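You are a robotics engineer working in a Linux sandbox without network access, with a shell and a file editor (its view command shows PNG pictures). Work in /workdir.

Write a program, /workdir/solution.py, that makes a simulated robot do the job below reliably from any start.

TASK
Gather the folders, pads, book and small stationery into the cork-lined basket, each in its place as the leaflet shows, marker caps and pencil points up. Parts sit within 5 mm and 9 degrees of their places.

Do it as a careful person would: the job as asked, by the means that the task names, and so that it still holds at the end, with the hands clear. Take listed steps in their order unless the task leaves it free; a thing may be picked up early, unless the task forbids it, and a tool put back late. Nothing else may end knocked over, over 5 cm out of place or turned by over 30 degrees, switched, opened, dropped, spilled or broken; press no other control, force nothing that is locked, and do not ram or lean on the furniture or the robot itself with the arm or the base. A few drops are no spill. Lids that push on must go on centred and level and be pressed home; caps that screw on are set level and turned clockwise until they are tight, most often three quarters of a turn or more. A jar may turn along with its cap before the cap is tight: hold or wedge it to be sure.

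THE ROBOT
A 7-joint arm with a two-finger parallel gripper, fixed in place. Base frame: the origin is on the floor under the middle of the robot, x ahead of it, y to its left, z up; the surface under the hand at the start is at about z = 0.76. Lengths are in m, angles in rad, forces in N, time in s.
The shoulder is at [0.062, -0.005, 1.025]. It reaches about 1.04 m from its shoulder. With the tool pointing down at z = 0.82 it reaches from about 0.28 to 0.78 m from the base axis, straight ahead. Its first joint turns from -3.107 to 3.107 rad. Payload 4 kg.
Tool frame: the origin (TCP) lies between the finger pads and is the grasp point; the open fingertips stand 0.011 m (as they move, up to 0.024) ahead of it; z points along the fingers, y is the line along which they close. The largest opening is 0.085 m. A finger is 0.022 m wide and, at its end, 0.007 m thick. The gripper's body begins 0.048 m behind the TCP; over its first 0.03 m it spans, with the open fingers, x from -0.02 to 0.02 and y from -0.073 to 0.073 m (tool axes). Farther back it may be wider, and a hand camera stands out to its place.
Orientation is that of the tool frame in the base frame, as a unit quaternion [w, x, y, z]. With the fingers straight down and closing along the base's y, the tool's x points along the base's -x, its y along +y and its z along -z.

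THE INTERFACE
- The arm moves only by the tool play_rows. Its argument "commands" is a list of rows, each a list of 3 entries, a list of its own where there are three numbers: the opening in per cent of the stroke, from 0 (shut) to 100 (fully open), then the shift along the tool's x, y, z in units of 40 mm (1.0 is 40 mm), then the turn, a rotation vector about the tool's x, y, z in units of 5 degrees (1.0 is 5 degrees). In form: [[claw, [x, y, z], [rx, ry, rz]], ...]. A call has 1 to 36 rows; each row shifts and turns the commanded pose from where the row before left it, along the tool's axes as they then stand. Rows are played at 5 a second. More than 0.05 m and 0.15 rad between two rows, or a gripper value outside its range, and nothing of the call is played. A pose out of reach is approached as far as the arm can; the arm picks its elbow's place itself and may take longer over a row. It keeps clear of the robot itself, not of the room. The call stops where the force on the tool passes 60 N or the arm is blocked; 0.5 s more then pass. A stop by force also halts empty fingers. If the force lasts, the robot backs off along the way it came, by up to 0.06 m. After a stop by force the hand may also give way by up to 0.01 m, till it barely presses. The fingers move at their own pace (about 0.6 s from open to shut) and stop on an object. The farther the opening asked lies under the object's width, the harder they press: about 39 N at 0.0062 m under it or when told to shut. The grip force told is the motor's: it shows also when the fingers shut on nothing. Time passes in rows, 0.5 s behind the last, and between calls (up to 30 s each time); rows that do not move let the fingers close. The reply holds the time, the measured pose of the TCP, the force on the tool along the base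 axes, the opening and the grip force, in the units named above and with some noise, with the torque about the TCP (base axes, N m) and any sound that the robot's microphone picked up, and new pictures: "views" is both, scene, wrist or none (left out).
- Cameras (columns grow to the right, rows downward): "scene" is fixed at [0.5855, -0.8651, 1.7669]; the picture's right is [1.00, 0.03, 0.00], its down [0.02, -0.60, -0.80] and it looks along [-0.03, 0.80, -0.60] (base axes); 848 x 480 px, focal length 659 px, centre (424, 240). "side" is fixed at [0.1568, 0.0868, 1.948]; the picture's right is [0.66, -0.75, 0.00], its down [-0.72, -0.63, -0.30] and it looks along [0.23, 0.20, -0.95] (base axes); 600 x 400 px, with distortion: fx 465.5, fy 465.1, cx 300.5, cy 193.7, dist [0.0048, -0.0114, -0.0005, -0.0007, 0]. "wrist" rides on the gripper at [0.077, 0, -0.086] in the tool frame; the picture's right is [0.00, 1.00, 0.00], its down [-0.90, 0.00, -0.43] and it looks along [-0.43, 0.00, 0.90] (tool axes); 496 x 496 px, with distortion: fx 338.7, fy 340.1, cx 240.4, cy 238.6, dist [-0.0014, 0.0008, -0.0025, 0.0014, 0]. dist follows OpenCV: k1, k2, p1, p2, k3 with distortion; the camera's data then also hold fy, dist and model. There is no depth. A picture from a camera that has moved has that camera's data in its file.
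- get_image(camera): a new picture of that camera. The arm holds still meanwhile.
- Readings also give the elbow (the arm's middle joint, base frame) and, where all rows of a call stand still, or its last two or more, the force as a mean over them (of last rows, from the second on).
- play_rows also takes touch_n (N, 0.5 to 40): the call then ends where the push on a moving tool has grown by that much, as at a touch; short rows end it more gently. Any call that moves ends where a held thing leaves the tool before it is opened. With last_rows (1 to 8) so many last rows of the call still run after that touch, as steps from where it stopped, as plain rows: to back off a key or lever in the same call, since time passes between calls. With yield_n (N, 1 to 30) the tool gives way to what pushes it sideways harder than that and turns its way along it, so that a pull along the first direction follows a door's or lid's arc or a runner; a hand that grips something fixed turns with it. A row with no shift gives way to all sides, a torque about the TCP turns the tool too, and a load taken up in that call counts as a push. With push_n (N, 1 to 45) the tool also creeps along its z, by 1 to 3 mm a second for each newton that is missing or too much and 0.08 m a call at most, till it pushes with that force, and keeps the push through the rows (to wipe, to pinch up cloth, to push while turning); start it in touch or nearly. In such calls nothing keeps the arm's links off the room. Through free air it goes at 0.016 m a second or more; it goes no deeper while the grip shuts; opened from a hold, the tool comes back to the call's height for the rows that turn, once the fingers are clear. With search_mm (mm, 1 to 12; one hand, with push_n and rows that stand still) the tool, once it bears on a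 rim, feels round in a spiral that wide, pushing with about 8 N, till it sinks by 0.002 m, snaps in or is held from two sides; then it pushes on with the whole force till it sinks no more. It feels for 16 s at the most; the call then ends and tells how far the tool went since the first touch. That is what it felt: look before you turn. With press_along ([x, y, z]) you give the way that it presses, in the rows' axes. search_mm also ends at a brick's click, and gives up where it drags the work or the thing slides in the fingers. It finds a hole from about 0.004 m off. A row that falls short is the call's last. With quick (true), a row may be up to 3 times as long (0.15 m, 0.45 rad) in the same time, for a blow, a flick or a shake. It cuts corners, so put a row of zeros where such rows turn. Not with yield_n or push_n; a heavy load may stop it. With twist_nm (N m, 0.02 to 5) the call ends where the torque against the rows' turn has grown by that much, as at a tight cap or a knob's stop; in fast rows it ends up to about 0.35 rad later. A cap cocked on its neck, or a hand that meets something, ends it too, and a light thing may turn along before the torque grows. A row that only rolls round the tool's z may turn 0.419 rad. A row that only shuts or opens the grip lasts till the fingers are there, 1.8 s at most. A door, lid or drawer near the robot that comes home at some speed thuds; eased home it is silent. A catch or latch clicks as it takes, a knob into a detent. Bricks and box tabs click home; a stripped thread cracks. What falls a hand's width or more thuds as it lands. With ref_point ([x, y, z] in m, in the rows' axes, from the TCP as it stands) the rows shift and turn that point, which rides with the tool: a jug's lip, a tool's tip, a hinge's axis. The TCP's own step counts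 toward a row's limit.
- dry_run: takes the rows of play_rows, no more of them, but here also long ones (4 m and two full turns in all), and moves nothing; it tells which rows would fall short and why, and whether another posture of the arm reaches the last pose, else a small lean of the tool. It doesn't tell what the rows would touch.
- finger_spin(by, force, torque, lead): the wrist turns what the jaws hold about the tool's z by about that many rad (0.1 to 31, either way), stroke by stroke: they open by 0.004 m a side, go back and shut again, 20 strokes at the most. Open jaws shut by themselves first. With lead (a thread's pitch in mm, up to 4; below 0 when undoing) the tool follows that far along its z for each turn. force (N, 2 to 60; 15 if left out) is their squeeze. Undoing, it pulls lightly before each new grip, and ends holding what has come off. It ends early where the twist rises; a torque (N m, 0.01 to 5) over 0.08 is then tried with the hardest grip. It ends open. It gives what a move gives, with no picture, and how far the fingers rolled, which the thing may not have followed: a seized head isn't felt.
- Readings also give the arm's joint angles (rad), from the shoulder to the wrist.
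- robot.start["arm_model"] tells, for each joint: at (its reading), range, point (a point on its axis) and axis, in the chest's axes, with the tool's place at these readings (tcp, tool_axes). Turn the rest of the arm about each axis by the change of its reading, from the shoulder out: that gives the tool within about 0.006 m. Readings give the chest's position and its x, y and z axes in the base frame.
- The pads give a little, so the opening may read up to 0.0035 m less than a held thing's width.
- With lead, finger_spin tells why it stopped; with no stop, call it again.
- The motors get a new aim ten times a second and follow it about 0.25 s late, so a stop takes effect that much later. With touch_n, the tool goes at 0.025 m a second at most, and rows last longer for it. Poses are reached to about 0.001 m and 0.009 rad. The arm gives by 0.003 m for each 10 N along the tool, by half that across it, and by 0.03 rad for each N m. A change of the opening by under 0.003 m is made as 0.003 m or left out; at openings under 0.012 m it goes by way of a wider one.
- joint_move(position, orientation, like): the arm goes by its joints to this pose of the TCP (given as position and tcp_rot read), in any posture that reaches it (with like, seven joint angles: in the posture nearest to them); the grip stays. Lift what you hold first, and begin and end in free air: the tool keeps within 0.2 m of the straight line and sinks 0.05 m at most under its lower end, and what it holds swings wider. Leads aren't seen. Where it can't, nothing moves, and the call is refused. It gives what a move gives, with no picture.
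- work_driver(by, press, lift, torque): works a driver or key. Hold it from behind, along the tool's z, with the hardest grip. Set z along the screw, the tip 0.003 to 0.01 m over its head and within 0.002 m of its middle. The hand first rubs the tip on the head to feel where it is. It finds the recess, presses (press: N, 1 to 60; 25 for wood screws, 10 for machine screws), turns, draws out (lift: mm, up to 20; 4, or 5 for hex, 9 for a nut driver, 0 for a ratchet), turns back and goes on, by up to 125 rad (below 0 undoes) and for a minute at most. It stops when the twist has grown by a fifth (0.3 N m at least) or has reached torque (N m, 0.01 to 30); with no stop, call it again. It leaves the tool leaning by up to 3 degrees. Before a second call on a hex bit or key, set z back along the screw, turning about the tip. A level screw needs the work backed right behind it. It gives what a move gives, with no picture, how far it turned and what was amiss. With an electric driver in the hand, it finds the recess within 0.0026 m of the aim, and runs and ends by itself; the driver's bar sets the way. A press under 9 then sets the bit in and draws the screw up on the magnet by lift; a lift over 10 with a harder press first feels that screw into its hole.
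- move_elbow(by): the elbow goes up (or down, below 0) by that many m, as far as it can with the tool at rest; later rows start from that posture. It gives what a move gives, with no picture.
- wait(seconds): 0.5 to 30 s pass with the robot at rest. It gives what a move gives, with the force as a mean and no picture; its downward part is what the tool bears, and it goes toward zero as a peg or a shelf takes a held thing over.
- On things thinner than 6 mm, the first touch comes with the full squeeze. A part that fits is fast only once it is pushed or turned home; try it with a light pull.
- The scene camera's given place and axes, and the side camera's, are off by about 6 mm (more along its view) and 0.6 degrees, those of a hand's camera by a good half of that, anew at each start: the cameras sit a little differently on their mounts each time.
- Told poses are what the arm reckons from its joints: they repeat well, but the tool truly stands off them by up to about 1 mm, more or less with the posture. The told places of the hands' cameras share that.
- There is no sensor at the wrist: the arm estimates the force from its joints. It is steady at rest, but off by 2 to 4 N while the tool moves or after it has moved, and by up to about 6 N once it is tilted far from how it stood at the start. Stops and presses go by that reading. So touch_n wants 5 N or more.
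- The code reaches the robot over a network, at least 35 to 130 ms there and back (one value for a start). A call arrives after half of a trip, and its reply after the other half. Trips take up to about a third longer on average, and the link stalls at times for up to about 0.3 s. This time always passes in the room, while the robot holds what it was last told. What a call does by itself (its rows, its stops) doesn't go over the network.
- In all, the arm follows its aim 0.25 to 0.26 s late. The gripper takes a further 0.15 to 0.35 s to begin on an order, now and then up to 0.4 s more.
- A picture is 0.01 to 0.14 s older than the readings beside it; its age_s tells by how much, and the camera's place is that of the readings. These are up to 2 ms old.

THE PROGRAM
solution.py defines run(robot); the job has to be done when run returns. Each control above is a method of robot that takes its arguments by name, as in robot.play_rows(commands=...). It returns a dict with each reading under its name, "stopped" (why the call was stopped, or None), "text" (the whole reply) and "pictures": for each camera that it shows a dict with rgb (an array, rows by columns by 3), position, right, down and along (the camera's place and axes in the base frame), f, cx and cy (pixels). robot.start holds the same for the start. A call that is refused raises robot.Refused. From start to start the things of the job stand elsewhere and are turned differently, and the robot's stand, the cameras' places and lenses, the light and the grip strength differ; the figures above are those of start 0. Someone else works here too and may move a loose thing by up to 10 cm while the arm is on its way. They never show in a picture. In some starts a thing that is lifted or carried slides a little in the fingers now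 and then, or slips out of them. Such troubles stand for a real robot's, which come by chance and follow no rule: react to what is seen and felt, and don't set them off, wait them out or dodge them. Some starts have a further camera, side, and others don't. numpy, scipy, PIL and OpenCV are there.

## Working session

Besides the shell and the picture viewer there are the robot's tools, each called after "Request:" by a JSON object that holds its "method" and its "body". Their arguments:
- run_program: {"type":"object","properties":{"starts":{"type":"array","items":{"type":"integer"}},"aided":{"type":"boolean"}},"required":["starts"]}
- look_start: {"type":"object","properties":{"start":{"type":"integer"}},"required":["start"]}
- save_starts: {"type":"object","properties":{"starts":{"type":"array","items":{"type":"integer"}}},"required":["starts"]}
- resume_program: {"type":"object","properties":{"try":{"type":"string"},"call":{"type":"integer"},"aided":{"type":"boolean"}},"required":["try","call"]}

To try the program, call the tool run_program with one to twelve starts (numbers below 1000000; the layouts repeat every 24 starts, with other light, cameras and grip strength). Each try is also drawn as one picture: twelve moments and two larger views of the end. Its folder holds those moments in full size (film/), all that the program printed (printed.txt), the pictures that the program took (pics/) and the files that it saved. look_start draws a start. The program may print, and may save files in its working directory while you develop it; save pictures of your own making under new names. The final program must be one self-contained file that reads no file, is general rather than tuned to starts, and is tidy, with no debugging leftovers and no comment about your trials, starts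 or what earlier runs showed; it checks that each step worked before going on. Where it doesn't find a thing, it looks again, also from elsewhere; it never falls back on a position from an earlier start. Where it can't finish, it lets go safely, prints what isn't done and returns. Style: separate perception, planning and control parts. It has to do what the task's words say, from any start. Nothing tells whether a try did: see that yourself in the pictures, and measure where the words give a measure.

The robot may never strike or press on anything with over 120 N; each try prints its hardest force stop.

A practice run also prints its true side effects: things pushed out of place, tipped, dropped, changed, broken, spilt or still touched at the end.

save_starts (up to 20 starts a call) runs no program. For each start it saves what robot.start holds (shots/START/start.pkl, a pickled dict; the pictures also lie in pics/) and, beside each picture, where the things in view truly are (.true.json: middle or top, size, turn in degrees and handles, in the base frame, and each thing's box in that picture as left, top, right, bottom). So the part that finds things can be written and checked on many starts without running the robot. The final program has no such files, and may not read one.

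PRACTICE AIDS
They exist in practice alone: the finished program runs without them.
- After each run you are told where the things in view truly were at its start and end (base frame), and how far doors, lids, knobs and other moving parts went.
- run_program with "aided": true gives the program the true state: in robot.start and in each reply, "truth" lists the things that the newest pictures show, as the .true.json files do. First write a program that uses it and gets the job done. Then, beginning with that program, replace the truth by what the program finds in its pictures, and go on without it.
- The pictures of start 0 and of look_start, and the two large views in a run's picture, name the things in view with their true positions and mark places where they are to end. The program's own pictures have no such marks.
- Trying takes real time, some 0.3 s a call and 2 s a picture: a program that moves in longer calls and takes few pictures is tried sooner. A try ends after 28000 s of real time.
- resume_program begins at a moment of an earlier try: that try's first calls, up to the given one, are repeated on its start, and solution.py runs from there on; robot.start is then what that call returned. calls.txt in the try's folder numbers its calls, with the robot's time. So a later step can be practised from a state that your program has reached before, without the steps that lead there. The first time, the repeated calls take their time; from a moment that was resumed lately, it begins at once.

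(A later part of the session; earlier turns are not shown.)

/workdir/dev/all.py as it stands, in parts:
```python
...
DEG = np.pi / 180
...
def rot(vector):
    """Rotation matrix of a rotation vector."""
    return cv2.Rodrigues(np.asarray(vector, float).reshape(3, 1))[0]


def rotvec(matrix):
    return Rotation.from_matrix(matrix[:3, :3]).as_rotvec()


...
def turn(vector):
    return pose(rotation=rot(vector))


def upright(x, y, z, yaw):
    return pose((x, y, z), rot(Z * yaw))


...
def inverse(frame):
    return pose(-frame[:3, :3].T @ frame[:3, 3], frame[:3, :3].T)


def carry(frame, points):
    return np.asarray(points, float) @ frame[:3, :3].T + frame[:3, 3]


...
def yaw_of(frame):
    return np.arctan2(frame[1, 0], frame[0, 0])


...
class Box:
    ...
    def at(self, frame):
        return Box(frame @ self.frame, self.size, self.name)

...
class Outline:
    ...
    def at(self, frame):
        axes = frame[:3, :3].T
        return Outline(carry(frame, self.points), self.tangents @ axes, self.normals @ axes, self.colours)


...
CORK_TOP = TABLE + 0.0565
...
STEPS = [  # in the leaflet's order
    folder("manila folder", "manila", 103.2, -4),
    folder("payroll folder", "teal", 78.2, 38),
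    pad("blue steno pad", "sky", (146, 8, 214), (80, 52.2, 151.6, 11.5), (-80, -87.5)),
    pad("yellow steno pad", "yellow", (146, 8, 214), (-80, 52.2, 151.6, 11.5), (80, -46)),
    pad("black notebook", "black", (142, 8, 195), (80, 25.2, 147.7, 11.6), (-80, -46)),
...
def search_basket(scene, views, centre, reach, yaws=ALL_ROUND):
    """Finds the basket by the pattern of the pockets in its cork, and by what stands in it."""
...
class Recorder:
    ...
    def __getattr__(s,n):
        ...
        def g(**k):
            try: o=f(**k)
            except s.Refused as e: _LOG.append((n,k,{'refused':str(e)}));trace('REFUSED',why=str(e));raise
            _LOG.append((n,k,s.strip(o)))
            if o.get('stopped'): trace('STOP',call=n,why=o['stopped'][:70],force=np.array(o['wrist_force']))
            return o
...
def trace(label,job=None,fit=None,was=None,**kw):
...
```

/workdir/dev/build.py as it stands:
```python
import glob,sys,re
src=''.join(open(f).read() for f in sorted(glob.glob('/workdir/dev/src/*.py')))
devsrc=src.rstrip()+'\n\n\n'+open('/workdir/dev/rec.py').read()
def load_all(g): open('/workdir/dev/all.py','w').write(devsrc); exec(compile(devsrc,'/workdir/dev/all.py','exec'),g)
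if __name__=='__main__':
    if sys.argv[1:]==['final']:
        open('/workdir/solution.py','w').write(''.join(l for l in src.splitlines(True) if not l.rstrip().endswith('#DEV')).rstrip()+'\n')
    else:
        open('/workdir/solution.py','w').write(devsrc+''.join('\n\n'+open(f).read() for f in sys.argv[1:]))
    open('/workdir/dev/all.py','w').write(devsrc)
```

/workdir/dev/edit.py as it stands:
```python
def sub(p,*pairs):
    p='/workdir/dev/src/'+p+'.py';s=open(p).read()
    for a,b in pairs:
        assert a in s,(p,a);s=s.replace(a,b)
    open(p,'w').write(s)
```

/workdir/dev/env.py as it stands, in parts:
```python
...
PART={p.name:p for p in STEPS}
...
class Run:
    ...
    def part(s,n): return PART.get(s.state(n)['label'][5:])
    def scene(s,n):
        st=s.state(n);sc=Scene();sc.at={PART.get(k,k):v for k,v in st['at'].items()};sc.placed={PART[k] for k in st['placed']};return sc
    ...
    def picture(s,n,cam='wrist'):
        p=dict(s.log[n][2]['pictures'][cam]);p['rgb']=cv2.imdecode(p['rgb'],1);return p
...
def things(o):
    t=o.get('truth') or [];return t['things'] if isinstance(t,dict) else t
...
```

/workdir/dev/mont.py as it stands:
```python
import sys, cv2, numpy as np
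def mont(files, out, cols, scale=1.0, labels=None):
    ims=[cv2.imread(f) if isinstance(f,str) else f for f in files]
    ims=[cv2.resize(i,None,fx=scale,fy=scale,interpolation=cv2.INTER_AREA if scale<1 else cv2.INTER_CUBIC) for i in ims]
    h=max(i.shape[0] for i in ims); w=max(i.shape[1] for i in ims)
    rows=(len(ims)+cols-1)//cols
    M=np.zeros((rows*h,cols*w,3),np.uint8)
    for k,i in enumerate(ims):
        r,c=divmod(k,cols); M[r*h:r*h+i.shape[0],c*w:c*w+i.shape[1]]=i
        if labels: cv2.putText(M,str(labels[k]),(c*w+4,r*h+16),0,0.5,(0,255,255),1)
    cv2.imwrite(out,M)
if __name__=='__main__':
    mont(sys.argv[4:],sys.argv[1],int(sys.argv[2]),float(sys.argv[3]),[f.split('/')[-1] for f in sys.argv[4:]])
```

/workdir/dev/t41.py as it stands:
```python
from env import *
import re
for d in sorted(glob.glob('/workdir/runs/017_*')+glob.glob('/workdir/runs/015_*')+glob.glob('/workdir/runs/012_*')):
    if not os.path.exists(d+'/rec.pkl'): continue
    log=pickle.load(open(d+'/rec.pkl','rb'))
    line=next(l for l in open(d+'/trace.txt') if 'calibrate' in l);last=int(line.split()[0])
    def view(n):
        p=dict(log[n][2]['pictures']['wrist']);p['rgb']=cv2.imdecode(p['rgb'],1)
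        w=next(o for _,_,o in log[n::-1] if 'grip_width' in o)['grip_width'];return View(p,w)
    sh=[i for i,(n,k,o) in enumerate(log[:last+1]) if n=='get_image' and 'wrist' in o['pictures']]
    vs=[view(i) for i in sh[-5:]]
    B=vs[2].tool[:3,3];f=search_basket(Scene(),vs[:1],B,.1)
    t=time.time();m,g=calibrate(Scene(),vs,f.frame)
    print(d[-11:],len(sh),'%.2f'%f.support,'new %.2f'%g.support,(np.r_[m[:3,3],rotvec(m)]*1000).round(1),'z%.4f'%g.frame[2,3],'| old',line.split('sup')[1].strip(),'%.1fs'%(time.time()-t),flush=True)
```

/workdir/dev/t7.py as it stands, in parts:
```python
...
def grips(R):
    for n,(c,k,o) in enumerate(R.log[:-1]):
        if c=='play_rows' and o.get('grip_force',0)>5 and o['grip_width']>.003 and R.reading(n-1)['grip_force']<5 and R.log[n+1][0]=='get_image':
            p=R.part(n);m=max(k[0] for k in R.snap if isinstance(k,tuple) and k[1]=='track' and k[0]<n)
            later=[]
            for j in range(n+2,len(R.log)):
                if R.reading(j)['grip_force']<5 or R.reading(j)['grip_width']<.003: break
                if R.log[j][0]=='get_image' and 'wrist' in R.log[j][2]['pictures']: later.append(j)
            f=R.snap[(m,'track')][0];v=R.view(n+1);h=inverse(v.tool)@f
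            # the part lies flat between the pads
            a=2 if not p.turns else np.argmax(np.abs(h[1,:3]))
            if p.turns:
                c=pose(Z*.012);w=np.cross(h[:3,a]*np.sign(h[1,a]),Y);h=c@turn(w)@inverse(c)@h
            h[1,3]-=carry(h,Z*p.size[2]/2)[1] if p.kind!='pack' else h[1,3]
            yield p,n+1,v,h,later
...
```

```bash
cd /workdir/dev; sed -i 's/line=next(l for l in open(d+.\/trace.txt.) if .calibrate. in l);last/line=next((l for l in open(d+"\/trace.txt") if "calibrate" in l),None)\n    if line is None: continue\n    last/' t41.py; sed -i "s/+glob.glob('\/workdir\/runs\/012_\*')//" t41.py; python3 t41.py | cut -c1-150; python3 - <<'E'
from env import *
R=Run('017_start53')
for i in range(117,126):
    n,k,o=R.log[i];print(i,n,o.get('time'),o.get('grip_width'),o.get('grip_force'),o.get('wrist_force'),(o.get('text') or '')[-260:].replace('\n',' ') if i in(121,123,124) else '')
a=R.picture(122,'scene')['rgb'][:,:,::-1];b=R.picture(125,'scene')['rgb'][:,:,::-1]
cv2.imwrite('a.png',np.hstack([a,b]))
for i in (122,125):
    for t in things(R.log[i][2]):
        if 'spiral' in str(t.get('name',t)): print(i,{k:v for k,v in t.items() if k in('centre','turn','turn_deg','size')})
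E
```

```text
015_start48 5 0.98 new 0.99 [ 0.1 -0.   4.  -1.1 -1.5  3.6] z0.8170 | old 0.99 n 5237 mount 0.1 -0.0 4.0 -1.1 -1.5 3.6 2.4s
015_start49 5 0.97 new 0.99 [-2.9 -2.6  5.4  2.7  3.  -0.4] z0.8160 | old 0.99 n 5208 mount -2.9 -2.6 5.4 2.7 3.0 -0.4 2.5s
015_start50 5 0.94 new 0.99 [ 2.3  4.7  1.5  1.5  8.3 -1.5] z0.8162 | old 0.67 n 4025 mount -6.0 6.1 -10.6 7.3 7.3 8.5 2.7s
015_start51 5 0.97 new 0.99 [ 0.5  2.8 -7.8 -0.3  0.7  1.9] z0.8170 | old 0.99 n 5175 mount 0.5 2.8 -7.8 -0.3 0.7 1.9 2.7s
015_start52 5 0.95 new 0.99 [ 2.9  0.9 -2.9 -1.2  6.7  3.1] z0.8164 | old 0.99 n 5087 mount 2.9 0.9 -2.9 -1.2 6.7 3.1 2.8s
015_start53 6 0.98 new 0.99 [-1.  -0.6 -1.9 -4.9  1.1  0.2] z0.8162 | old 0.99 n 5270 mount -1.0 -0.6 -1.9 -4.9 1.1 0.2 2.8s
015_start54 5 0.97 new 0.99 [ 0.8 -1.3  0.8  3.2 -5.2  1.9] z0.8161 | old 0.99 n 5296 mount 0.8 -1.3 0.8 3.2 -5.2 1.9 2.9s
015_start55 5 0.97 new 0.94 [ 5.9  3.7  4.6  6.3  0.5 -1. ] z0.8206 | old 0.94 n 5230 mount 5.9 3.7 4.6 6.3 0.5 -1.0 3.0s
015_start56 5 0.96 new 0.98 [ 1.2 -1.9  0.2  1.5  0.7 -1. ] z0.8170 | old 0.98 n 5283 mount 1.2 -1.9 0.2 1.5 0.7 -1.0 2.8s
015_start57 5 0.97 new 0.98 [ 0.9  2.3  2.5  1.5  3.6 -4.2] z0.8159 | old 0.98 n 5120 mount 0.9 2.3 2.5 1.5 3.5 -4.2 2.8s
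015_start58 5 0.97 new 1.00 [ 1.6  1.6 -3.9 -3.3  8.4 -2. ] z0.8162 | old 1.00 n 5105 mount 1.6 1.6 -3.9 -3.3 8.4 -2.0 2.7s
015_start59 5 0.99 new 0.99 [-2.3  1.  -3.4  5.2 -1.1 -0.3] z0.8183 | old 0.99 n 5211 mount -2.3 1.0 -3.4 5.2 -1.1 -0.3 2.6s
017_start53 6 0.98 new 0.99 [-0.9  0.7 -3.2 -3.2  0.7  0.5] z0.8177 | old 0.99 n 5266 mount -0.9 0.7 -3.2 -3.2 0.7 0.5 2.8s
017_start55 5 0.97 new 0.96 [5.6 2.6 5.8 5.2 0.5 0.4] z0.8190 | old 0.96 n 5231 mount 5.6 2.6 5.8 5.2 0.6 0.4 2.8s
017_start58 5 0.97 new 1.00 [ 1.   0.7 -3.7 -4.6  9.6 -1.8] z0.8158 | old 1.00 n 5118 mount 1.0 0.7 -3.7 -4.6 9.6 -1.8 2.9s
017_start72 5 0.97 new 0.99 [-0.7 -1.4  8.6 -1.1 -9.5 -0.2] z0.8157 | old 0.99 n 5275 mount -0.7 -1.4 8.6 -1.1 -9.5 -0.2 2.5s
017_start73 5 0.98 new 0.99 [ 1.8  5.1 -4.3  5.2  3.5 -1.7] z0.8193 | old 0.99 n 5026 mount 1.7 5.1 -4.3 5.2 3.5 -1.7 2.4s
017_start74 5 0.96 new 0.98 [ 3.6  0.7 -1.2  1.8 -6.5 -5.8] z0.8176 | old 0.98 n 5226 mount 3.6 0.7 -1.2 1.8 -6.5 -5.8 2.5s
017_start75 5 0.97 new 0.99 [ 1.5  2.2 -0.6 -1.4  2.5 -3.4] z0.8178 | old 0.99 n 5267 mount 1.5 2.2 -0.6 -1.4 2.5 -3.4 2.7s
017_start76 5 0.97 new 0.98 [-0.4 -0.3 10.3  3.4 -0.8 -0.1] z0.8161 | old 0.98 n 5189 mount -0.4 -0.3 10.3 3.4 -0.8 -0.1 2.8s
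017_start78 5 0.98 new 0.99 [ -3.6  -4.7  -2.    5.9   1.1 -12.4] z0.8150 | old 0.63 n 3589 mount 4.1 -1.8 2.9 6.8 1.2 -16.1 2.8s
017_start80 5 0.98 new 0.99 [ 2.   2.3  8.7  1.8 -1.9  1.7] z0.8157 | old 0.99 n 5279 mount 2.0 2.3 8.7 1.8 -1.9 1.7 2.7s
017_start81 5 0.96 new 0.99 [-0.2  3.5  1.3  0.5 -1.2  2.9] z0.8158 | old 0.99 n 5122 mount -0.2 3.5 1.3 0.5 -1.2 2.9 2.7s
017_start83 5 0.98 new 0.99 [-0.5  4.2  0.1 -5.5 -6.3 -1.1] z0.8180 | old 0.60 n 3312 mount 4.4 3.2 -4.5 -4.1 -6.6 -6.4 2.8s
117 play_rows 264.1 0.0081 44.9 [0.1, -0.4, 1.2] 
118 play_rows 266.7 0.0081 44.9 [1.0, 0.9, -1.8] 
119 play_rows 269.8 0.0081 44.7 [1.2, 0.1, -1.4] 
120 joint_move 271.7 0.0081 44.2 [-0.1, 0.1, -0.8] 
121 joint_move 273.5 0.0 34.7 [-1.1, -3.8, 1.0]  -1.073] elbow: [0.2071, -0.0559, 1.4149] chest position: [-0.0, -0.0004, 1.0247] chest axes: [[1.0, -0.0003, 0.0001], [0.0003, 1.0, 0.0004], [-0.0001, -0.0004, 1.0]] heard: thud stopped: the held thing left the tool; the commanded pose is now the measured one
122 get_image None None None None 
123 play_rows 275.0 0.0129 0.0 [-0.2, -1.1, 0.4] oint angles: [-0.325, 0.384, 0.019, 0.878, -0.016, 1.881, -1.07] elbow: [0.2079, -0.055, 1.4151] joints allow a turn about the tool's z of: [2.094, -4.363] chest position: [0.0002, 0.0001, 1.0247] chest axes: [[1.0, 0.0, 0.0], [0.0, 1.0, 0.0], [0.0, 0.0, 1.0]]
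124 play_rows 277.2 0.0129 0.1 [0.8, 0.3, -0.8]  arm can: row 8 (row 8: joint 6 at its end (1 is at the shoulder); short by 0.006 m and 0.0 rad) joints allow a turn about the tool's z of: [2.094, -4.189] chest position: [0.0002, 0.0001, 1.0247] chest axes: [[1.0, 0.0, 0.0], [0.0, 1.0, 0.0], [0.0, 0.0, 1.0]]
125 get_image None None None None 
122 {'centre': [0.589, 0.167, 0.862], 'size': [0.142, 0.008, 0.195]}
122 {'centre': [0.414, -0.158, 0.866], 'size': [0.142, 0.008, 0.195]}
125 {'centre': [0.589, 0.167, 0.862], 'size': [0.142, 0.008, 0.195]}
125 {'centre': [0.397, -0.163, 0.825], 'size': [0.142, 0.008, 0.195]}
```

View /workdir/dev/a.png

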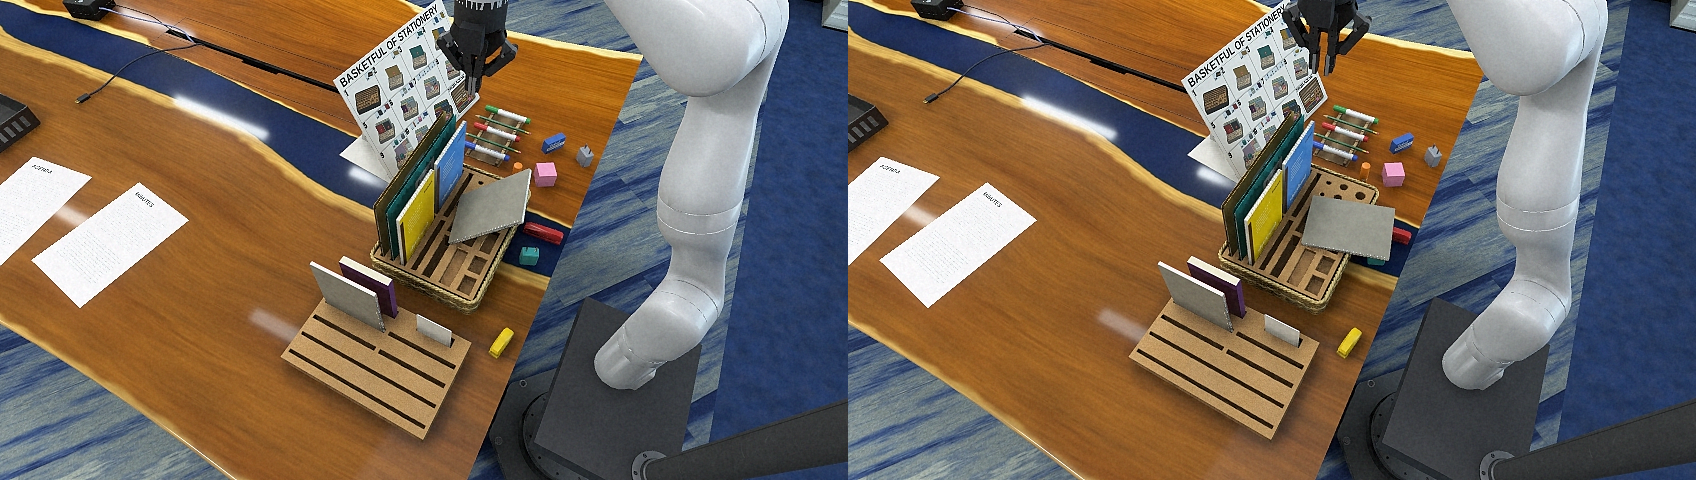

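```bash
cd /workdir; python3 dev/final.py 017 | cut -c1-260; cat dev/final.py; grep -h "left the tool\|slipped" runs/0*/trace.txt | wc -l; for d in runs/0*; do if [ -f $d/trace.txt ] && ! grep -q "NOTE fault" $d/trace.txt; then grep -H "left the tool" $d/trace.txt | cut -c1-120; fi; done
```

```text
017_start53 18 book (3 0 -2) t0; grey charger (0 0 -4) t0
017_start55 20 manila folder (1 -0 -3) t0; blue steno pad (2 0 -2) t0; yellow steno pad (2 0 -2) t0; black notebook (2 0 -3) t0; red notebook (1 1 -3) t0; book (-0 2 -3) t0; left pencil (-1 0 -3) t0; yellow stapler (-3 1 -3) t0; red stapler (-4 -1 -3) t0; grey
017_start58 20 
017_start72 20 
017_start73 20 manila folder (-1 0 -3) t0; payroll folder (0 0 -3) t0; blue steno pad (1 1 -3) t0; yellow steno pad (-2 -1 -3) t0; black notebook (-4 1 -3) t0; red notebook (1 0 -3) t0; battery pack (-1 1 -3) t0; book (0 1 -3) t0; left pencil (-1 0 -3) t0; rig
017_start74 20 yellow steno pad (3 1 -1) t0; red stapler (-2 -2 -1) t0; grey charger (2 -0 -3) t0
017_start75 20 black notebook (-3 -1 -2) t0; grey charger (-2 -0 -4) t0
017_start76 20 
017_start80 20 manila folder (3 2 0) t0; red notebook (4 3 0) t0; book (3 4 0) t0
017_start81 20 red notebook (3 -1 0) t0
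017_start83 20 right pencil (-4 2 -1) t3; yellow stapler (-3 -0 -2) t0; red stapler (-2 -2 -2) t0; grey charger (0 -0 -4) t0
from env import *
# final.py runs: end truth against the seats (basket pose from the program's last estimate), from rec (aided)
for d in sorted(sum([glob.glob(f'/workdir/runs/{a}*') for a in sys.argv[1:]],[]),key=lambda d:int(d.split('start')[1])):
    R=Run(d.split("/")[-1])
    if not R.marks: continue
    n=len(R.log)-1;sc=R.scene(n+1);B=sc.at['basket'];out=[];seen={}
    for c,k,o in R.log[::-1]:
        for p in sc.placed:
            if p in seen: continue
            g=carry(B@p.seat,Z*p.size[2]/2);ts=[t for t in things(o) if np.linalg.norm(np.array(t['centre'])-g)<.018 and abs(t['size'][0]-p.size[0])<.004 or abs(max(t['size'])-p.size[2])<.003 and p.kind=='pen' and np.linalg.norm(np.array(t['centre'])-g)<.018]
            if ts: seen[p]=(B[:3,:3].T@(ts[0]['centre']-g)*1000,ts[0].get('tilt'))
    for p in STEPS:
        if p in seen:
            e,t=seen[p]
            if p.name=='grey charger': e[2]-=9.5
            if np.linalg.norm(e)>3.2 or t>1: out.append('%s (%.0f %.0f %.0f) t%d'%(p.name,*e,t))
        elif p in sc.placed and p.name not in('teal charger','glue stick','pink cube','staple box'): out.append(p.name+' ???')
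    print(d.split('/')[-1],len(sc.placed),'; '.join(out))
77
runs/010_start10/trace.txt: 144 STOP call play_rows why stopped in row 6: the held thing left the tool; the commanded po
runs/010_start10/trace.txt: 144 TROUBLE why the arm was stopped (stopped in row 6: the held thing left the tool; t
runs/010_start2/trace.txt: 149 STOP call play_rows why stopped in row 27: the held thing left the tool; the commanded po
runs/010_start3/trace.txt:  80 STOP call play_rows why stopped in row 3: the held thing left the tool; the commanded pos
runs/010_start5/trace.txt: 161 STOP call play_rows why stopped in row 6: the held thing left the tool; the commanded pos
runs/010_start5/trace.txt: 161 TROUBLE why the arm was stopped (stopped in row 6: the held thing left the tool; t
runs/010_start8/trace.txt: 103 STOP call play_rows why stopped in row 6: the held thing left the tool; the commanded pos
runs/010_start8/trace.txt: 103 TROUBLE why the arm was stopped (stopped in row 6: the held thing left the tool; t
runs/011_start5/trace.txt: 128 STOP call play_rows why stopped in row 7: the held thing left the tool; the commanded pos
runs/012_start24/trace.txt: 374 STOP call joint_move why the held thing left the tool; the commanded pose is now the mea
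runs/012_start31/trace.txt: 160 STOP call play_rows why stopped in row 8: the held thing left the tool; the commanded po
runs/012_start31/trace.txt: 239 STOP call play_rows why stopped in row 7: the held thing left the tool; the commanded po
runs/012_start32/trace.txt: 307 STOP call joint_move why the held thing left the tool; the commanded pose is now the mea
runs/015_start49/trace.txt: 480 STOP call play_rows why stopped in row 5: the held thing left the tool; the commanded po
runs/015_start52/trace.txt: 559 STOP call joint_move why the held thing left the tool; the commanded pose is now the mea
runs/015_start53/trace.txt: 632 STOP call play_rows why stopped in row 6: the held thing left the tool; the commanded po
runs/015_start57/trace.txt: 384 STOP call play_rows why stopped in row 8: the held thing left the tool; the commanded po
runs/017_start53/trace.txt: 121 STOP call joint_move why the held thing left the tool; the commanded pose is now the mea
runs/017_start53/trace.txt:1234 STOP call joint_move why the held thing left the tool; the commanded pose is now the mea
runs/017_start72/trace.txt: 116 STOP call play_rows why stopped in row 10: the held thing left the tool; the commanded p
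runs/017_start72/trace.txt: 531 STOP call play_rows why stopped in row 11: the held thing left the tool; the commanded p
runs/017_start83/trace.txt: 199 STOP call play_rows why stopped in row 9: the held thing left the tool; the commanded po
```

```bash
cd /workdir; awk '$1>=50 && $1<=135' runs/017_start55/trace.txt | cut -c1-140; echo; awk '$1>=148 && $1<=220' runs/017_start73/trace.txt | cut -c1-140; echo;  awk '$1>=70 && $1<=135' runs/017_start75/trace.txt | cut -c1-140
```

```text
  51 basket sup 0.95 n 701 d 0.4 0.3 -0.0 r 0.0 -0.0 0.0
  53 basket sup 0.95 n 877 d -0.0 -0.4 0.0 r -0.0 -0.0 -0.1
  55 insert aside 0.0 0.0 0.0 sunk 47.4 of 48.2 stopped False
  58 seated sup 0.88 n 73 part manila folder lean -0.0 -5.0 0.0
  66 inspect sup 0.82 n 152 part manila folder lean -0.0 -7.1 0.0
  70 NOTE nudge part manila folder met False at -3.0
  81 inspect sup 0.83 n 151 part manila folder lean -0.0 -8.1 0.0
  85 NOTE nudge part manila folder met False at -2.8
  96 inspect sup 0.85 n 151 part manila folder lean -0.0 -8.2 0.0
 100 NOTE nudge part manila folder met False at -2.9
 111 inspect sup 0.83 n 148 part manila folder lean 0.0 8.7 -0.0
 115 NOTE nudge part manila folder met False at -2.9
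 118 TROUBLE why it does not stay upright
 118 ==== payroll folder t=307 wall 261 cpu 13
 118 plan cost 1.0 final True short 0.0 lean 0.0
 122 track sup 0.27 n 98 d 0.0 -0.0 0.0 r 0.6 0.0 0.2
 123 TROUBLE why it is not where it was
 124 ==== payroll folder t=316 wall 270 cpu 14
 129 rack sup 0.60 n 711 d 1.8 -0.3 -0.0 r -0.0 -0.0 0.2
 129 payroll folder sup 0.93 n 202 d 1.2 -0.1 -0.2 r 0.0 0.0 0.2
 129 plan cost 1.0 final True short 0.0 lean 0.0
 132 track sup 0.30 n 100 d 0.0 -0.9 -0.0 r 0.2 -0.0 0.8
 134 near sup 0.99 n 86 d -0.0 1.0 -0.0 r 0.2 0.0 -0.1

 154 inspect sup 0.67 n 217 part blue steno pad lean -0.0 -1.1 -0.0
 154 seated sup 0.68 n 71 part yellow steno pad lean -0.0 -7.6 -0.0
 161 inspect sup 0.72 n 208 part yellow steno pad lean -0.0 -9.6 -0.0
 165 NOTE nudge part yellow steno pad met False at -2.8
 177 inspect sup 0.66 n 223 part yellow steno pad lean 0.0 7.3 0.0
 181 NOTE nudge part yellow steno pad met False at -3.1
 193 inspect sup 0.65 n 226 part yellow steno pad lean 0.0 8.2 0.0
 197 NOTE nudge part yellow steno pad met False at -2.9
 209 inspect sup 0.68 n 225 part yellow steno pad lean 0.0 9.1 0.0
 213 NOTE nudge part yellow steno pad met False at -2.8
 216 TROUBLE why it does not stay upright
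 216 ==== black notebook t=541 wall 518 cpu 28
 216 plan cost 4.2 final True short 18.0 lean 0.0

  74 inspect sup 0.81 n 115 part manila folder lean -0.0 -0.7 0.0
  74 seated sup 0.89 n 67 part payroll folder lean 0.0 -7.5 0.0
  82 inspect sup 0.87 n 147 part payroll folder lean 0.0 -8.6 0.0
  86 NOTE nudge part payroll folder met False at -0.9
  97 inspect sup 0.92 n 145 part payroll folder lean -0.0 7.5 -0.0
 101 NOTE nudge part payroll folder met False at -0.8
 112 inspect sup 0.91 n 144 part payroll folder lean -0.0 8.4 -0.0
 116 NOTE nudge part payroll folder met False at -0.8
 127 inspect sup 0.88 n 145 part payroll folder lean 0.0 -8.3 0.0
 131 NOTE nudge part payroll folder met False at -0.7
 134 TROUBLE why it does not stay upright
 134 ==== blue steno pad t=339 wall 290 cpu 14
 134 plan cost 7.7 final True short 15.0 lean 0.5
```

```bash
cd /workdir/dev; cat dist.py; cat > exact.py <<'E'
from env import *
# exact.py runs: end truth against the seats of the grid-snapped basket
rows={}
for d in sorted(sum([glob.glob(f'/workdir/runs/{a}*') for a in sys.argv[1:]],[]),key=lambda d:int(d.split('start')[1])):
    if not os.path.exists(d+'/snap.pkl'): continue
    R=Run(d.split("/")[-1])
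    if not R.marks: continue
    n=len(R.log)-1;sc=R.scene(n+1);E=sc.at['basket'];seen={}
    yaw=np.round(yaw_of(E)/(15*DEG))*15*DEG;loc=rot(Z*yaw).T@E[:3,3];snap=np.round(loc/.01)*.01
    B=upright(*(rot(Z*yaw)@snap)[:2],CORK_TOP,yaw)
    for c,k,o in R.log[::-1]:
        for p in sc.placed:
            if p in seen: continue
            g=carry(B@p.seat,Z*p.size[2]/2);ts=[t for t in things(o) if np.linalg.norm(np.array(t['centre'])-g)<.018 and (abs(t['size'][0]-p.size[0])<.004 or abs(max(t['size'])-p.size[2])<.003 and p.kind=='pen')]
            if ts:
                e=B[:3,:3].T@(ts[0]['centre']-g)*1000;seen[p]=e;rows.setdefault(p.name,[]).append(e)
    print(d.split('/')[-1],snap[:2],'est err',((loc-snap)*1000)[:2].round(1),'%.1f'%((E[2,3]-CORK_TOP)*1000),'; '.join('%s (%.1f %.1f)'%(p.name,*e[:2]) for p,e in seen.items() if np.hypot(*e[:2])>3.4))
for p in STEPS:
    if p.name in rows:
        e=np.array(rows[p.name]);print('%-18s'%p.name,len(e),'mean',e.mean(0).round(1),'sd',e.std(0).round(1),'max %.1f'%np.hypot(e[:,0],e[:,1]).max())
E
python3 exact.py 012 015 017
```

```text
from env import *
# disturbances seen in the truth: slides in the hand, and things that moved by themselves
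for d in sorted(glob.glob(f'/workdir/runs/{sys.argv[1]}*'),key=lambda d:int(d.split('start')[1])):
    R=Run(d.split('/')[-1]);print('#',d.split('/')[-1]);prev=None;rel=None;out={}
    for n,(c,k,o) in enumerate(R.log):
        if 'position' not in o or not things(o): continue
        T=toolpose(o);now=things(o);p=R.part(n+1);held=None
        if o['grip_force']>5 and o['grip_width']>.003 and p is not None:
            ts=[t for t in now if abs(np.array(t['size'])[[0,2]]-p.size[[0,2]]).max()<.003 or p.name.endswith('charger') and t['name']=='wall charger']
            guess=carry(T,rel if rel is not None else (0,0,.02 if p.kind!='flat' else .1))
            t=min(ts,key=lambda t:np.linalg.norm(t['centre']-guess)) if ts else None
            if t is not None and np.linalg.norm(t['centre']-guess)<.11:
                held=t;r=carry(inverse(T),t['centre'])
                if rel is None: r0=r;n0=n;rl=r;z0=T[2,3]
                if np.linalg.norm(r-rl)>.0018: out.setdefault((n0,p.name),[]).append('+%d(%s,h%.0f) x%.0f z%.0f t%s'%(n-n0,c[0],(T[2,3]-z0)*1000,*((r-r0)*1000)[[0,2]],t.get('tilt')));rl=r
                rel=r
        else: rel=None
        if prev is not None:
            for t in now:
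                if t is held or len(prev)!=len(now): continue
                dd=min(np.linalg.norm(np.array(t['centre'])-u['centre']) for u in prev if u['name']==t['name']) if any(u['name']==t['name'] for u in prev) else 0
                if dd>.008 and not (p is not None and abs(np.array(t['size'])[[0,2]]-p.size[[0,2]]).max()<.003 and pw>5) and [u['name'] for u in prev]==[u['name'] for u in now]: out.setdefault((n,'MOVED'),[]).append('%s %.0f'%(t['name'],dd*1000))
        prev=now;pw=o['grip_force']
    for k,v in list(out.items())[:14]: print('  ',k,'; '.join(v[:5]))
012_start24 [0.08 0.55] est err [-1.1  0.2] -0.6 
012_start25 [0.03 0.5 ] est err [-0.4 -0.6] 0.4 
012_start26 [0.08 0.55] est err [1.3 0.6] -0.6 
012_start27 [0.13 0.55] est err [-1.4  0. ] 1.1 
012_start28 [0.03 0.5 ] est err [ 0.1 -0.2] 0.4 
012_start29 [0.13 0.5 ] est err [0.2 0. ] -0.4 
012_start30 [0.13 0.55] est err [-0.7 -0.8] -0.1 
012_start31 [-0.02  0.5 ] est err [-0.6  0. ] 1.9 
012_start32 [0.08 0.6 ] est err [0.6 0.2] -1.1 
012_start34 [-0.02  0.5 ] est err [-0.7 -1.2] 0.2 
015_start48 [0.08 0.55] est err [-0.1 -0.8] 0.5 
015_start49 [0.03 0.5 ] est err [ 1.  -0.8] -0.5 
015_start50 [0.08 0.55] est err [-0.4  0.2] -1.5 
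015_start51 [0.13 0.55] est err [-0.7 -0.7] 0.5 
015_start52 [0.03 0.5 ] est err [-0.5 -0.2] -0.1 
015_start53 [0.13 0.5 ] est err [-0.4  0. ] -0.3 red notebook (3.0 1.8)
017_start53 [0.13 0.5 ] est err [0. 0.] 1.2 
015_start54 [0.13 0.55] est err [-0.3 -0.2] -0.4 
015_start55 [-0.02  0.5 ] est err [ 1.  -1.2] 4.1 red notebook (3.0 3.8); black notebook (3.0 5.8)
017_start55 [-0.02  0.5 ] est err [ 1.2 -1.1] 2.5 
015_start56 [0.08 0.6 ] est err [-1.3  0.1] 0.5 right pencil (-3.8 1.1)
015_start57 [0.03 0.6 ] est err [-0.8 -0.1] -0.6 
015_start58 [-0.02  0.5 ] est err [ 0.4 -0.3] -0.3 
017_start58 [-0.02  0.5 ] est err [-0.  -0.1] -0.6 
015_start59 [-0.07  0.5 ] est err [0.9 0. ] 1.8 
017_start72 [0.08 0.55] est err [-0.2 -0.4] -0.8 
017_start73 [0.03 0.5 ] est err [ 1.6 -0.6] 2.8 
017_start74 [0.08 0.55] est err [-0.6 -0.1] 1.1 red stapler (-2.7 -2.3)
017_start75 [0.13 0.55] est err [0.6 0.2] 1.3 
017_start76 [0.03 0.5 ] est err [ 0.3 -0.1] -0.4 
017_start80 [0.08 0.6 ] est err [-1.  -1.4] -0.8 
017_start81 [0.03 0.6 ] est err [-0.4  0.2] -0.7 
017_start83 [-0.07  0.5 ] est err [ 0.3 -0.1] 1.6 right pencil (-4.1 1.8)
manila folder      32 mean [ 0.1 -0.  -0.5] sd [1.2 0.9 0.2] max 3.4
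payroll folder     32 mean [ 0.5 -0.  -0.5] sd [1.  0.8 0. ] max 3.0
blue steno pad     32 mean [0.1 0.2 0. ] sd [1.8 1.1 0. ] max 3.2
yellow steno pad   32 mean [ 0.5 -0.1  0. ] sd [1.6 0.9 0. ] max 3.2
black notebook     31 mean [-0.4  0.3 -0.5] sd [1.9 1.3 0. ] max 6.5
red notebook       32 mean [ 0.6  0.  -0.5] sd [2.1 1.1 0.2] max 4.8
battery pack       30 mean [-0.3  0.5 -0. ] sd [0.6 0.8 0. ] max 2.2
book               31 mean [ 1.  -0.2 -0.5] sd [1.1 0.9 0. ] max 2.9
left pencil        31 mean [-0.1  0.3 -0.5] sd [0.9 0.9 0. ] max 2.4
right pencil       30 mean [-0.1 -0.1 -0.4] sd [1.4 0.9 0.3] max 4.5
red marker         31 mean [-0.2  0.2 -0. ] sd [1.1 0.5 0. ] max 2.2
green marker       31 mean [-0.3  0.  -0. ] sd [1.  0.6 0. ] max 2.1
blue marker        31 mean [-0.3  0.3 -0. ] sd [1.1 0.7 0. ] max 2.4
yellow stapler     31 mean [-1.3 -0.4 -0.5] sd [1.3 0.6 0. ] max 3.0
red stapler        31 mean [-0.9 -2.  -0.5] sd [1.1 0.7 0. ] max 3.6
grey charger       31 mean [ 0.2 -0.2  7. ] sd [1.1 0.4 0. ] max 2.6
```

```bash
cd /workdir/dev; python3 - <<'E'
from edit import sub
sub('d3_scene',('''    step, yaws = np.zeros(12), yaw_of(basket) + np.arange(-6, 7) * DEG
    apparent = [search_basket(scene, [view], basket[:3, 3], 0.05, yaws).frame for view in views]
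''','''    step, basket = np.zeros(12), upright(*basket[:2, 3], CORK_TOP, yaw_of(basket))
    yaws = yaw_of(basket) + np.arange(-6, 7) * DEG
    apparent = [search_basket(scene, [view], basket[:3, 3], 0.05, yaws).frame for view in views]
'''),('[0.05, 0.05, 0.02, 0.003, 0.003, 0.1]','[0.05, 0.05, 0.0003, 0.001, 0.001, 0.1]'))
E
cat >> t41.py <<'E'
    E=g.frame;yaw=np.round(yaw_of(E)/(15*DEG))*15*DEG;loc=rot(Z*yaw).T@E[:3,3];print('      err',((loc-np.round(loc/.01)*.01)*1000)[:2].round(1),(rotvec(turn(-Z*yaw)@E)*1000).round(1))
E
python3 t41.py | cut -c1-100 | paste - - | cut -c1-160
python3 - <<'E'
from env import *
R=Run('017_start75');B=upright(*(rot(Z*-45*DEG)@[.13,.55,0])[:2],CORK_TOP,-45*DEG);p=PART['payroll folder'];g=carry(B@p.seat,p.middle)
for i in range(82,106):
    n,k,o=R.log[i]
    ts=[t for t in things(o) if t['name'].startswith('payroll')]
    s=''
    if 'position' in o: s='tool %s F %s'%((carry(inverse(B@p.seat),o['position'])*1000).round(1),(B[:3,:3].T@o['wrist_force']).round(1))
    print(i,n,len(k.get('commands',[])),s,(B[:3,:3].T@(ts[0]['centre']-g)*1000).round(1) if ts else '',ts[0].get('tilt') if ts else '')
E
```

```text
015_start48 5 0.98 new 0.99 [ 0.2 -0.2  4.4 -1.  -1.5  2.5] z0.8165 | old 0.99 n 5237 mount 0.1 -0.0	      err [-0.2 -0.5] [0.2 0.  1.2]
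015_start49 5 0.97 new 0.99 [-2.9 -2.4  4.9  2.8  2.9 -1.2] z0.8165 | old 0.99 n 5208 mount -2.9 -2.	      err [ 1.7 -0.6] [ 0.1 -0.3 -2.1]
015_start50 5 0.94 new 0.99 [ 2.2  4.9  1.3  1.6  8.3 -1. ] z0.8165 | old 0.67 n 4025 mount -6.0 6.1	      err [-0.5 -0.1] [ 0.1 -0.1  2.5]
015_start51 5 0.97 new 0.99 [ 0.5  2.5 -7.4 -0.5  0.8  0.8] z0.8165 | old 0.99 n 5175 mount 0.5 2.8 	      err [-0.5 -0.5] [ 0.1 -0.   2.9]
015_start52 5 0.95 new 0.99 [ 3.   0.9 -3.  -1.2  6.6  2.8] z0.8165 | old 0.99 n 5087 mount 2.9 0.9 	      err [-0.6 -0.2] [0.1 0.1 0.8]
015_start53 6 0.98 new 0.99 [-1.  -0.3 -2.2 -4.5  1.   0.7] z0.8165 | old 0.99 n 5270 mount -1.0 -0.	      err [ 0.3 -0. ] [ 0.1 -0.1  1.7]
015_start54 5 0.97 new 0.99 [ 0.8 -1.   0.5  3.4 -5.2  2.8] z0.8165 | old 0.99 n 5296 mount 0.8 -1.3	      err [ 0.4 -0.3] [ 0.1 -0.1  0.5]
015_start55 5 0.97 new 0.97 [ 6.7  2.4  8.3  8.  -3.7  7.1] z0.8166 | old 0.94 n 5230 mount 5.9 3.7 	      err [ 0.6 -1.1] [ 0.1  0.1 -6.4]
015_start56 5 0.96 new 0.98 [ 1.2 -2.2  0.6  1.5  0.8 -2. ] z0.8165 | old 0.98 n 5283 mount 1.2 -1.9	      err [-0.8  0.6] [ 0.2 -0.1  2.4]
015_start57 5 0.97 new 0.99 [ 0.8  2.6  2.   1.5  3.5 -3.3] z0.8165 | old 0.98 n 5120 mount 0.9 2.3 	      err [-0.4  0.1] [ 0.1 -0.1  1.4]
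015_start58 5 0.97 new 1.00 [ 1.7  1.7 -4.1 -3.2  8.3 -2.5] z0.8165 | old 1.00 n 5105 mount 1.6 1.6 	      err [ 0.3 -0.3] [ 0.   0.  -0.7]
015_start59 5 0.99 new 0.98 [-2.2  0.1 -1.9  4.9 -2.   3.1] z0.8166 | old 0.99 n 5211 mount -2.3 1.0	      err [0.4 0.7] [ 0.2  0.1 -4.4]
017_start53 6 0.98 new 0.99 [-0.8 -0.4 -2.3 -4.5  0.8 -1.4] z0.8166 | old 0.99 n 5266 mount -0.9 0.7	      err [0.4 0. ] [ 0.1 -0.   3.5]
017_start55 5 0.97 new 0.97 [ 6.   1.6  8.   5.8 -2.   4.9] z0.8165 | old 0.96 n 5231 mount 5.6 2.6 	      err [ 0.4 -0.9] [ 0.1  0.1 -3.9]
017_start58 5 0.97 new 1.00 [ 1.2  1.  -4.3 -4.4  9.4 -3. ] z0.8165 | old 1.00 n 5118 mount 1.0 0.7 	      err [ 0.3 -0. ] [0.  0.  0.3]
017_start72 5 0.97 new 0.99 [-0.8 -1.   7.9 -0.9 -9.4  1.3] z0.8165 | old 0.99 n 5275 mount -0.7 -1.	      err [ 0.  -0.5] [ 0.1  0.  -1. ]
017_start73 5 0.98 new 0.99 [ 1.4  3.9 -1.8  5.5  3.4  3. ] z0.8166 | old 0.99 n 5026 mount 1.7 5.1 	      err [ 2.6 -0. ] [ 0.1 -0.2 -5.8]
017_start74 5 0.96 new 0.98 [ 3.7  0.1 -0.3  1.7 -6.2 -7.7] z0.8165 | old 0.98 n 5226 mount 3.6 0.7 	      err [-0.4  0.3] [ 0.2 -0.2  2.4]
017_start75 5 0.97 new 0.99 [ 1.7  1.5  0.5 -1.7  2.8 -6.2] z0.8165 | old 0.99 n 5267 mount 1.5 2.2 	      err [0.5 0.7] [ 0.3 -0.1  3.2]
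017_start76 5 0.97 new 0.98 [-0.4 -0.1  9.9  3.4 -0.8 -0.7] z0.8165 | old 0.98 n 5189 mount -0.4 -0.	      err [ 0.6 -0.3] [ 0.1 -0.  -1.5]
017_start78 5 0.98 new 1.00 [-3.8 -3.8 -3.3  6.5  1.2 -9.2] z0.8164 | old 0.63 n 3589 mount 4.1 -1.8	      err [-0.4 -0.7] [ 0.1 -0.   0.7]
017_start80 5 0.98 new 0.99 [ 1.9  2.6  8.   1.7 -2.   3.3] z0.8165 | old 0.99 n 5279 mount 2.0 2.3 	      err [-0.6 -1.5] [-0.1  0.   0.7]
017_start81 5 0.96 new 0.98 [-0.3  3.9  0.7  0.5 -1.2  4. ] z0.8165 | old 0.99 n 5122 mount -0.2 3.5	      err [-0.   0.6] [ 0.2 -0.1  1.4]
017_start83 5 0.98 new 0.99 [-0.6  3.3  1.4 -5.9 -6.5  1.8] z0.8166 | old 0.60 n 3312 mount 4.4 3.2 	      err [0.3 0.3] [ 0.2  0.1 -4.3]
82 get_image 0  [ 0.8 -3.8  0.5] 2
83 joint_move 0 tool [ 15.7 -42.1 308.6] F [-0.8  0.1  0.9] [ 0.8 -3.8  0.5] 2
84 joint_move 0 tool [ 12.5  -8.6 275.1] F [-0.6  1.3  1.1] [ 0.8 -3.8  0.5] 2
85 play_rows 2 tool [ 12.6  -8.5 275.9] F [-0.1 -0.5  1.5] [ 0.8 -3.8  0.5] 2
86 play_rows 22 tool [ 12.4  -7.9 249.7] F [-0.5  0.2  5.8] [ 0.1 -3.1 -0.5] 2
87 play_rows 10 tool [ 12.6   1.3 249.8] F [-1.1 -0.8  4.9] [ 0.1  1.1 -0.5] 1
88 play_rows 9 tool [ 12.8   1.5 254.4] F [-1.  -0.6  1.2] [ 0.1  4.  -0.5] 2
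89 play_rows 6 tool [ 12.7   1.3 274.2] F [-1.7  1.  -0.4] [ 0.1  4.  -0.5] 2
90 joint_move 0 tool [ 16.7 -39.  303.6] F [-0.2  1.5  1.3] [ 0.1  4.  -0.5] 2
91 joint_move 0 tool [ 46.9 -66.6 355.7] F [-0.5  1.2  1.3] [ 0.1  4.  -0.5] 2
92 play_rows 2 tool [ 46.9 -66.5 355.5] F [0.4 2.3 1.7] [ 0.1  4.  -0.5] 2
93 get_image 0  [ 0.1  4.  -0.5] 2
94 joint_move 0 tool [   3.5 -120.6  282.7] F [-0.9  1.1  1.2] [ 0.1  4.  -0.5] 2
95 joint_move 0 tool [   3.1 -122.   284.6] F [0.3 0.4 1.9] [ 0.1  4.  -0.5] 2
96 joint_move 0 tool [-46.3 -66.5 356. ] F [-1.2  0.2 -1.1] [ 0.1  4.  -0.5] 2
97 get_image 0  [ 0.1  4.  -0.5] 2
98 joint_move 0 tool [ 19.2 -32.1 311. ] F [-1.   0.7  1.4] [ 0.1  4.  -0.5] 2
99 joint_move 0 tool [ 12.1   7.3 275. ] F [-1.2  0.2  1.6] [ 0.1  4.  -0.5] 2
100 play_rows 2 tool [ 12.2   7.1 275.6] F [-1.1  0.8  0.7] [ 0.1  4.  -0.5] 2
101 play_rows 22 tool [ 12.3   7.9 249.7] F [-0.5  0.9  6.3] [ 0.1  4.  -0.5] 2
102 play_rows 9 tool [ 12.3  -0.  249.6] F [-1.1  0.8  5.2] [ 0.1 -0.3 -0.5] 0
103 play_rows 9 tool [ 12.1  -1.  254. ] F [-1.3  1.2  1.1] [ 0.1  4.  -0.5] 3
104 play_rows 6 tool [ 12.   -1.1 273.8] F [0.4 0.8 0.2] [ 0.1  4.  -0.5] 3
105 joint_move 0 tool [ 17.4 -40.5 302.7] F [-0.4  1.1  1.1] [ 0.1  4.  -0.5] 3
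```

```bash
cd /workdir/dev; cat > t42.py <<'E'
from env import *
for d in sorted(sum([glob.glob(f'/workdir/runs/{a}*') for a in ('011','012','015','017')],[])):
    if not os.path.exists(d+'/snap.pkl') or 'left the tool' not in open(d+'/trace.txt').read(): continue
    R=Run(d.split('/')[-1]);T=open(d+'/trace.txt').read().splitlines()
    for n,(c,k,o) in enumerate(R.log):
        if 'left the tool' in (o.get('stopped') or ''):
            g=max(int(l.split()[0]) for l in T if ' grip width' in l and int(l.split()[0])<n);o0=R.log[g][2];p=R.part(n+0)
            nxt=[l.split(None,1)[1][:60] for l in T if int(l.split()[0])>=n and ('TROUBLE' in l or '====' in l)][1:7]
            k=next((i for i,l in enumerate(nxt) if '====' in l and p.name not in l),len(nxt))
            dd=np.array(o['position'])-o0['position']
            print(d[-11:],n,p.name,c,'dt %.1f'%(o['time']-o0['time']),'up %.0f across %.0f'%(dd[2]*1000,np.hypot(*dd[:2])*1000),[l[12:] for l in nxt[:k] if 'TROUBLE' in l])
E
python3 t42.py; awk '$1>=1205 && $1<=1240' ../runs/017_start53/trace.txt | cut -c1-120 | tail -12
```

```text
/011_start5 128 black notebook play_rows dt 1.8 up 34 across 0 []
012_start24 374 red marker joint_move dt 7.6 up 233 across 76 []
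012_start31 160 red notebook play_rows dt 1.9 up 41 across 1 []
012_start31 239 book play_rows dt 1.8 up 35 across 1 []
012_start32 307 right pencil joint_move dt 17.1 up 283 across 97 ['the fingers did not get hold of it', 'there is no way to take it', 'there is no way to take it']
015_start49 480 pink cube play_rows dt 3.6 up 94 across 1 []
015_start52 559 pink cube joint_move dt 7.8 up 184 across 136 []
015_start53 632 staple box play_rows dt 3.7 up 122 across 30 []
015_start57 384 blue marker play_rows dt 4.3 up 168 across 39 []
017_start53 121 black notebook joint_move dt 9.4 up 241 across 368 ['the arm fell short of its path', 'it was not found']
017_start53 1234 pink cube joint_move dt 7.9 up 184 across 134 ['it does not go into its pocket', 'it does not go into its pocket', 'it does not go into its pocket']
017_start72 116 black notebook play_rows dt 2.2 up 45 across 0 []
017_start72 531 pink cube play_rows dt 5.3 up 220 across 52 []
017_start83 199 book play_rows dt 2.1 up 44 across 1 []
1210 STOP call play_rows why stopped in row 3: the force on the tool changed by as much as was aske force 0.3 1.1 3.6
1210 insert aside -0.0 4.5 -0.0 sunk -13.3 of 12.2 stopped True
1211 TROUBLE why it does not go into its pocket
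1212 ==== pink cube t=2393 wall 2582 cpu 245
1217 basket sup 0.89 n 352 d -0.2 -0.1 -0.9 r -0.0 -0.0 0.0
1223 plan cost 2.3 final True short 2.0 lean 0.0
1226 track sup 0.98 n 88 d -0.2 -0.2 0.5 r 0.0 -0.0 0.4
1228 near sup 0.99 n 111 d 0.4 0.2 0.6 r 0.0 -0.0 0.0
1231 grip width 44.8 want 45.0
1234 STOP call joint_move why the held thing left the tool; the commanded pose is now the measured o force -0.6 0.9 1.3
1234 TROUBLE why it slipped from the fingers
1235 ==== pink cube t=2442 wall 2628 cpu 248
```

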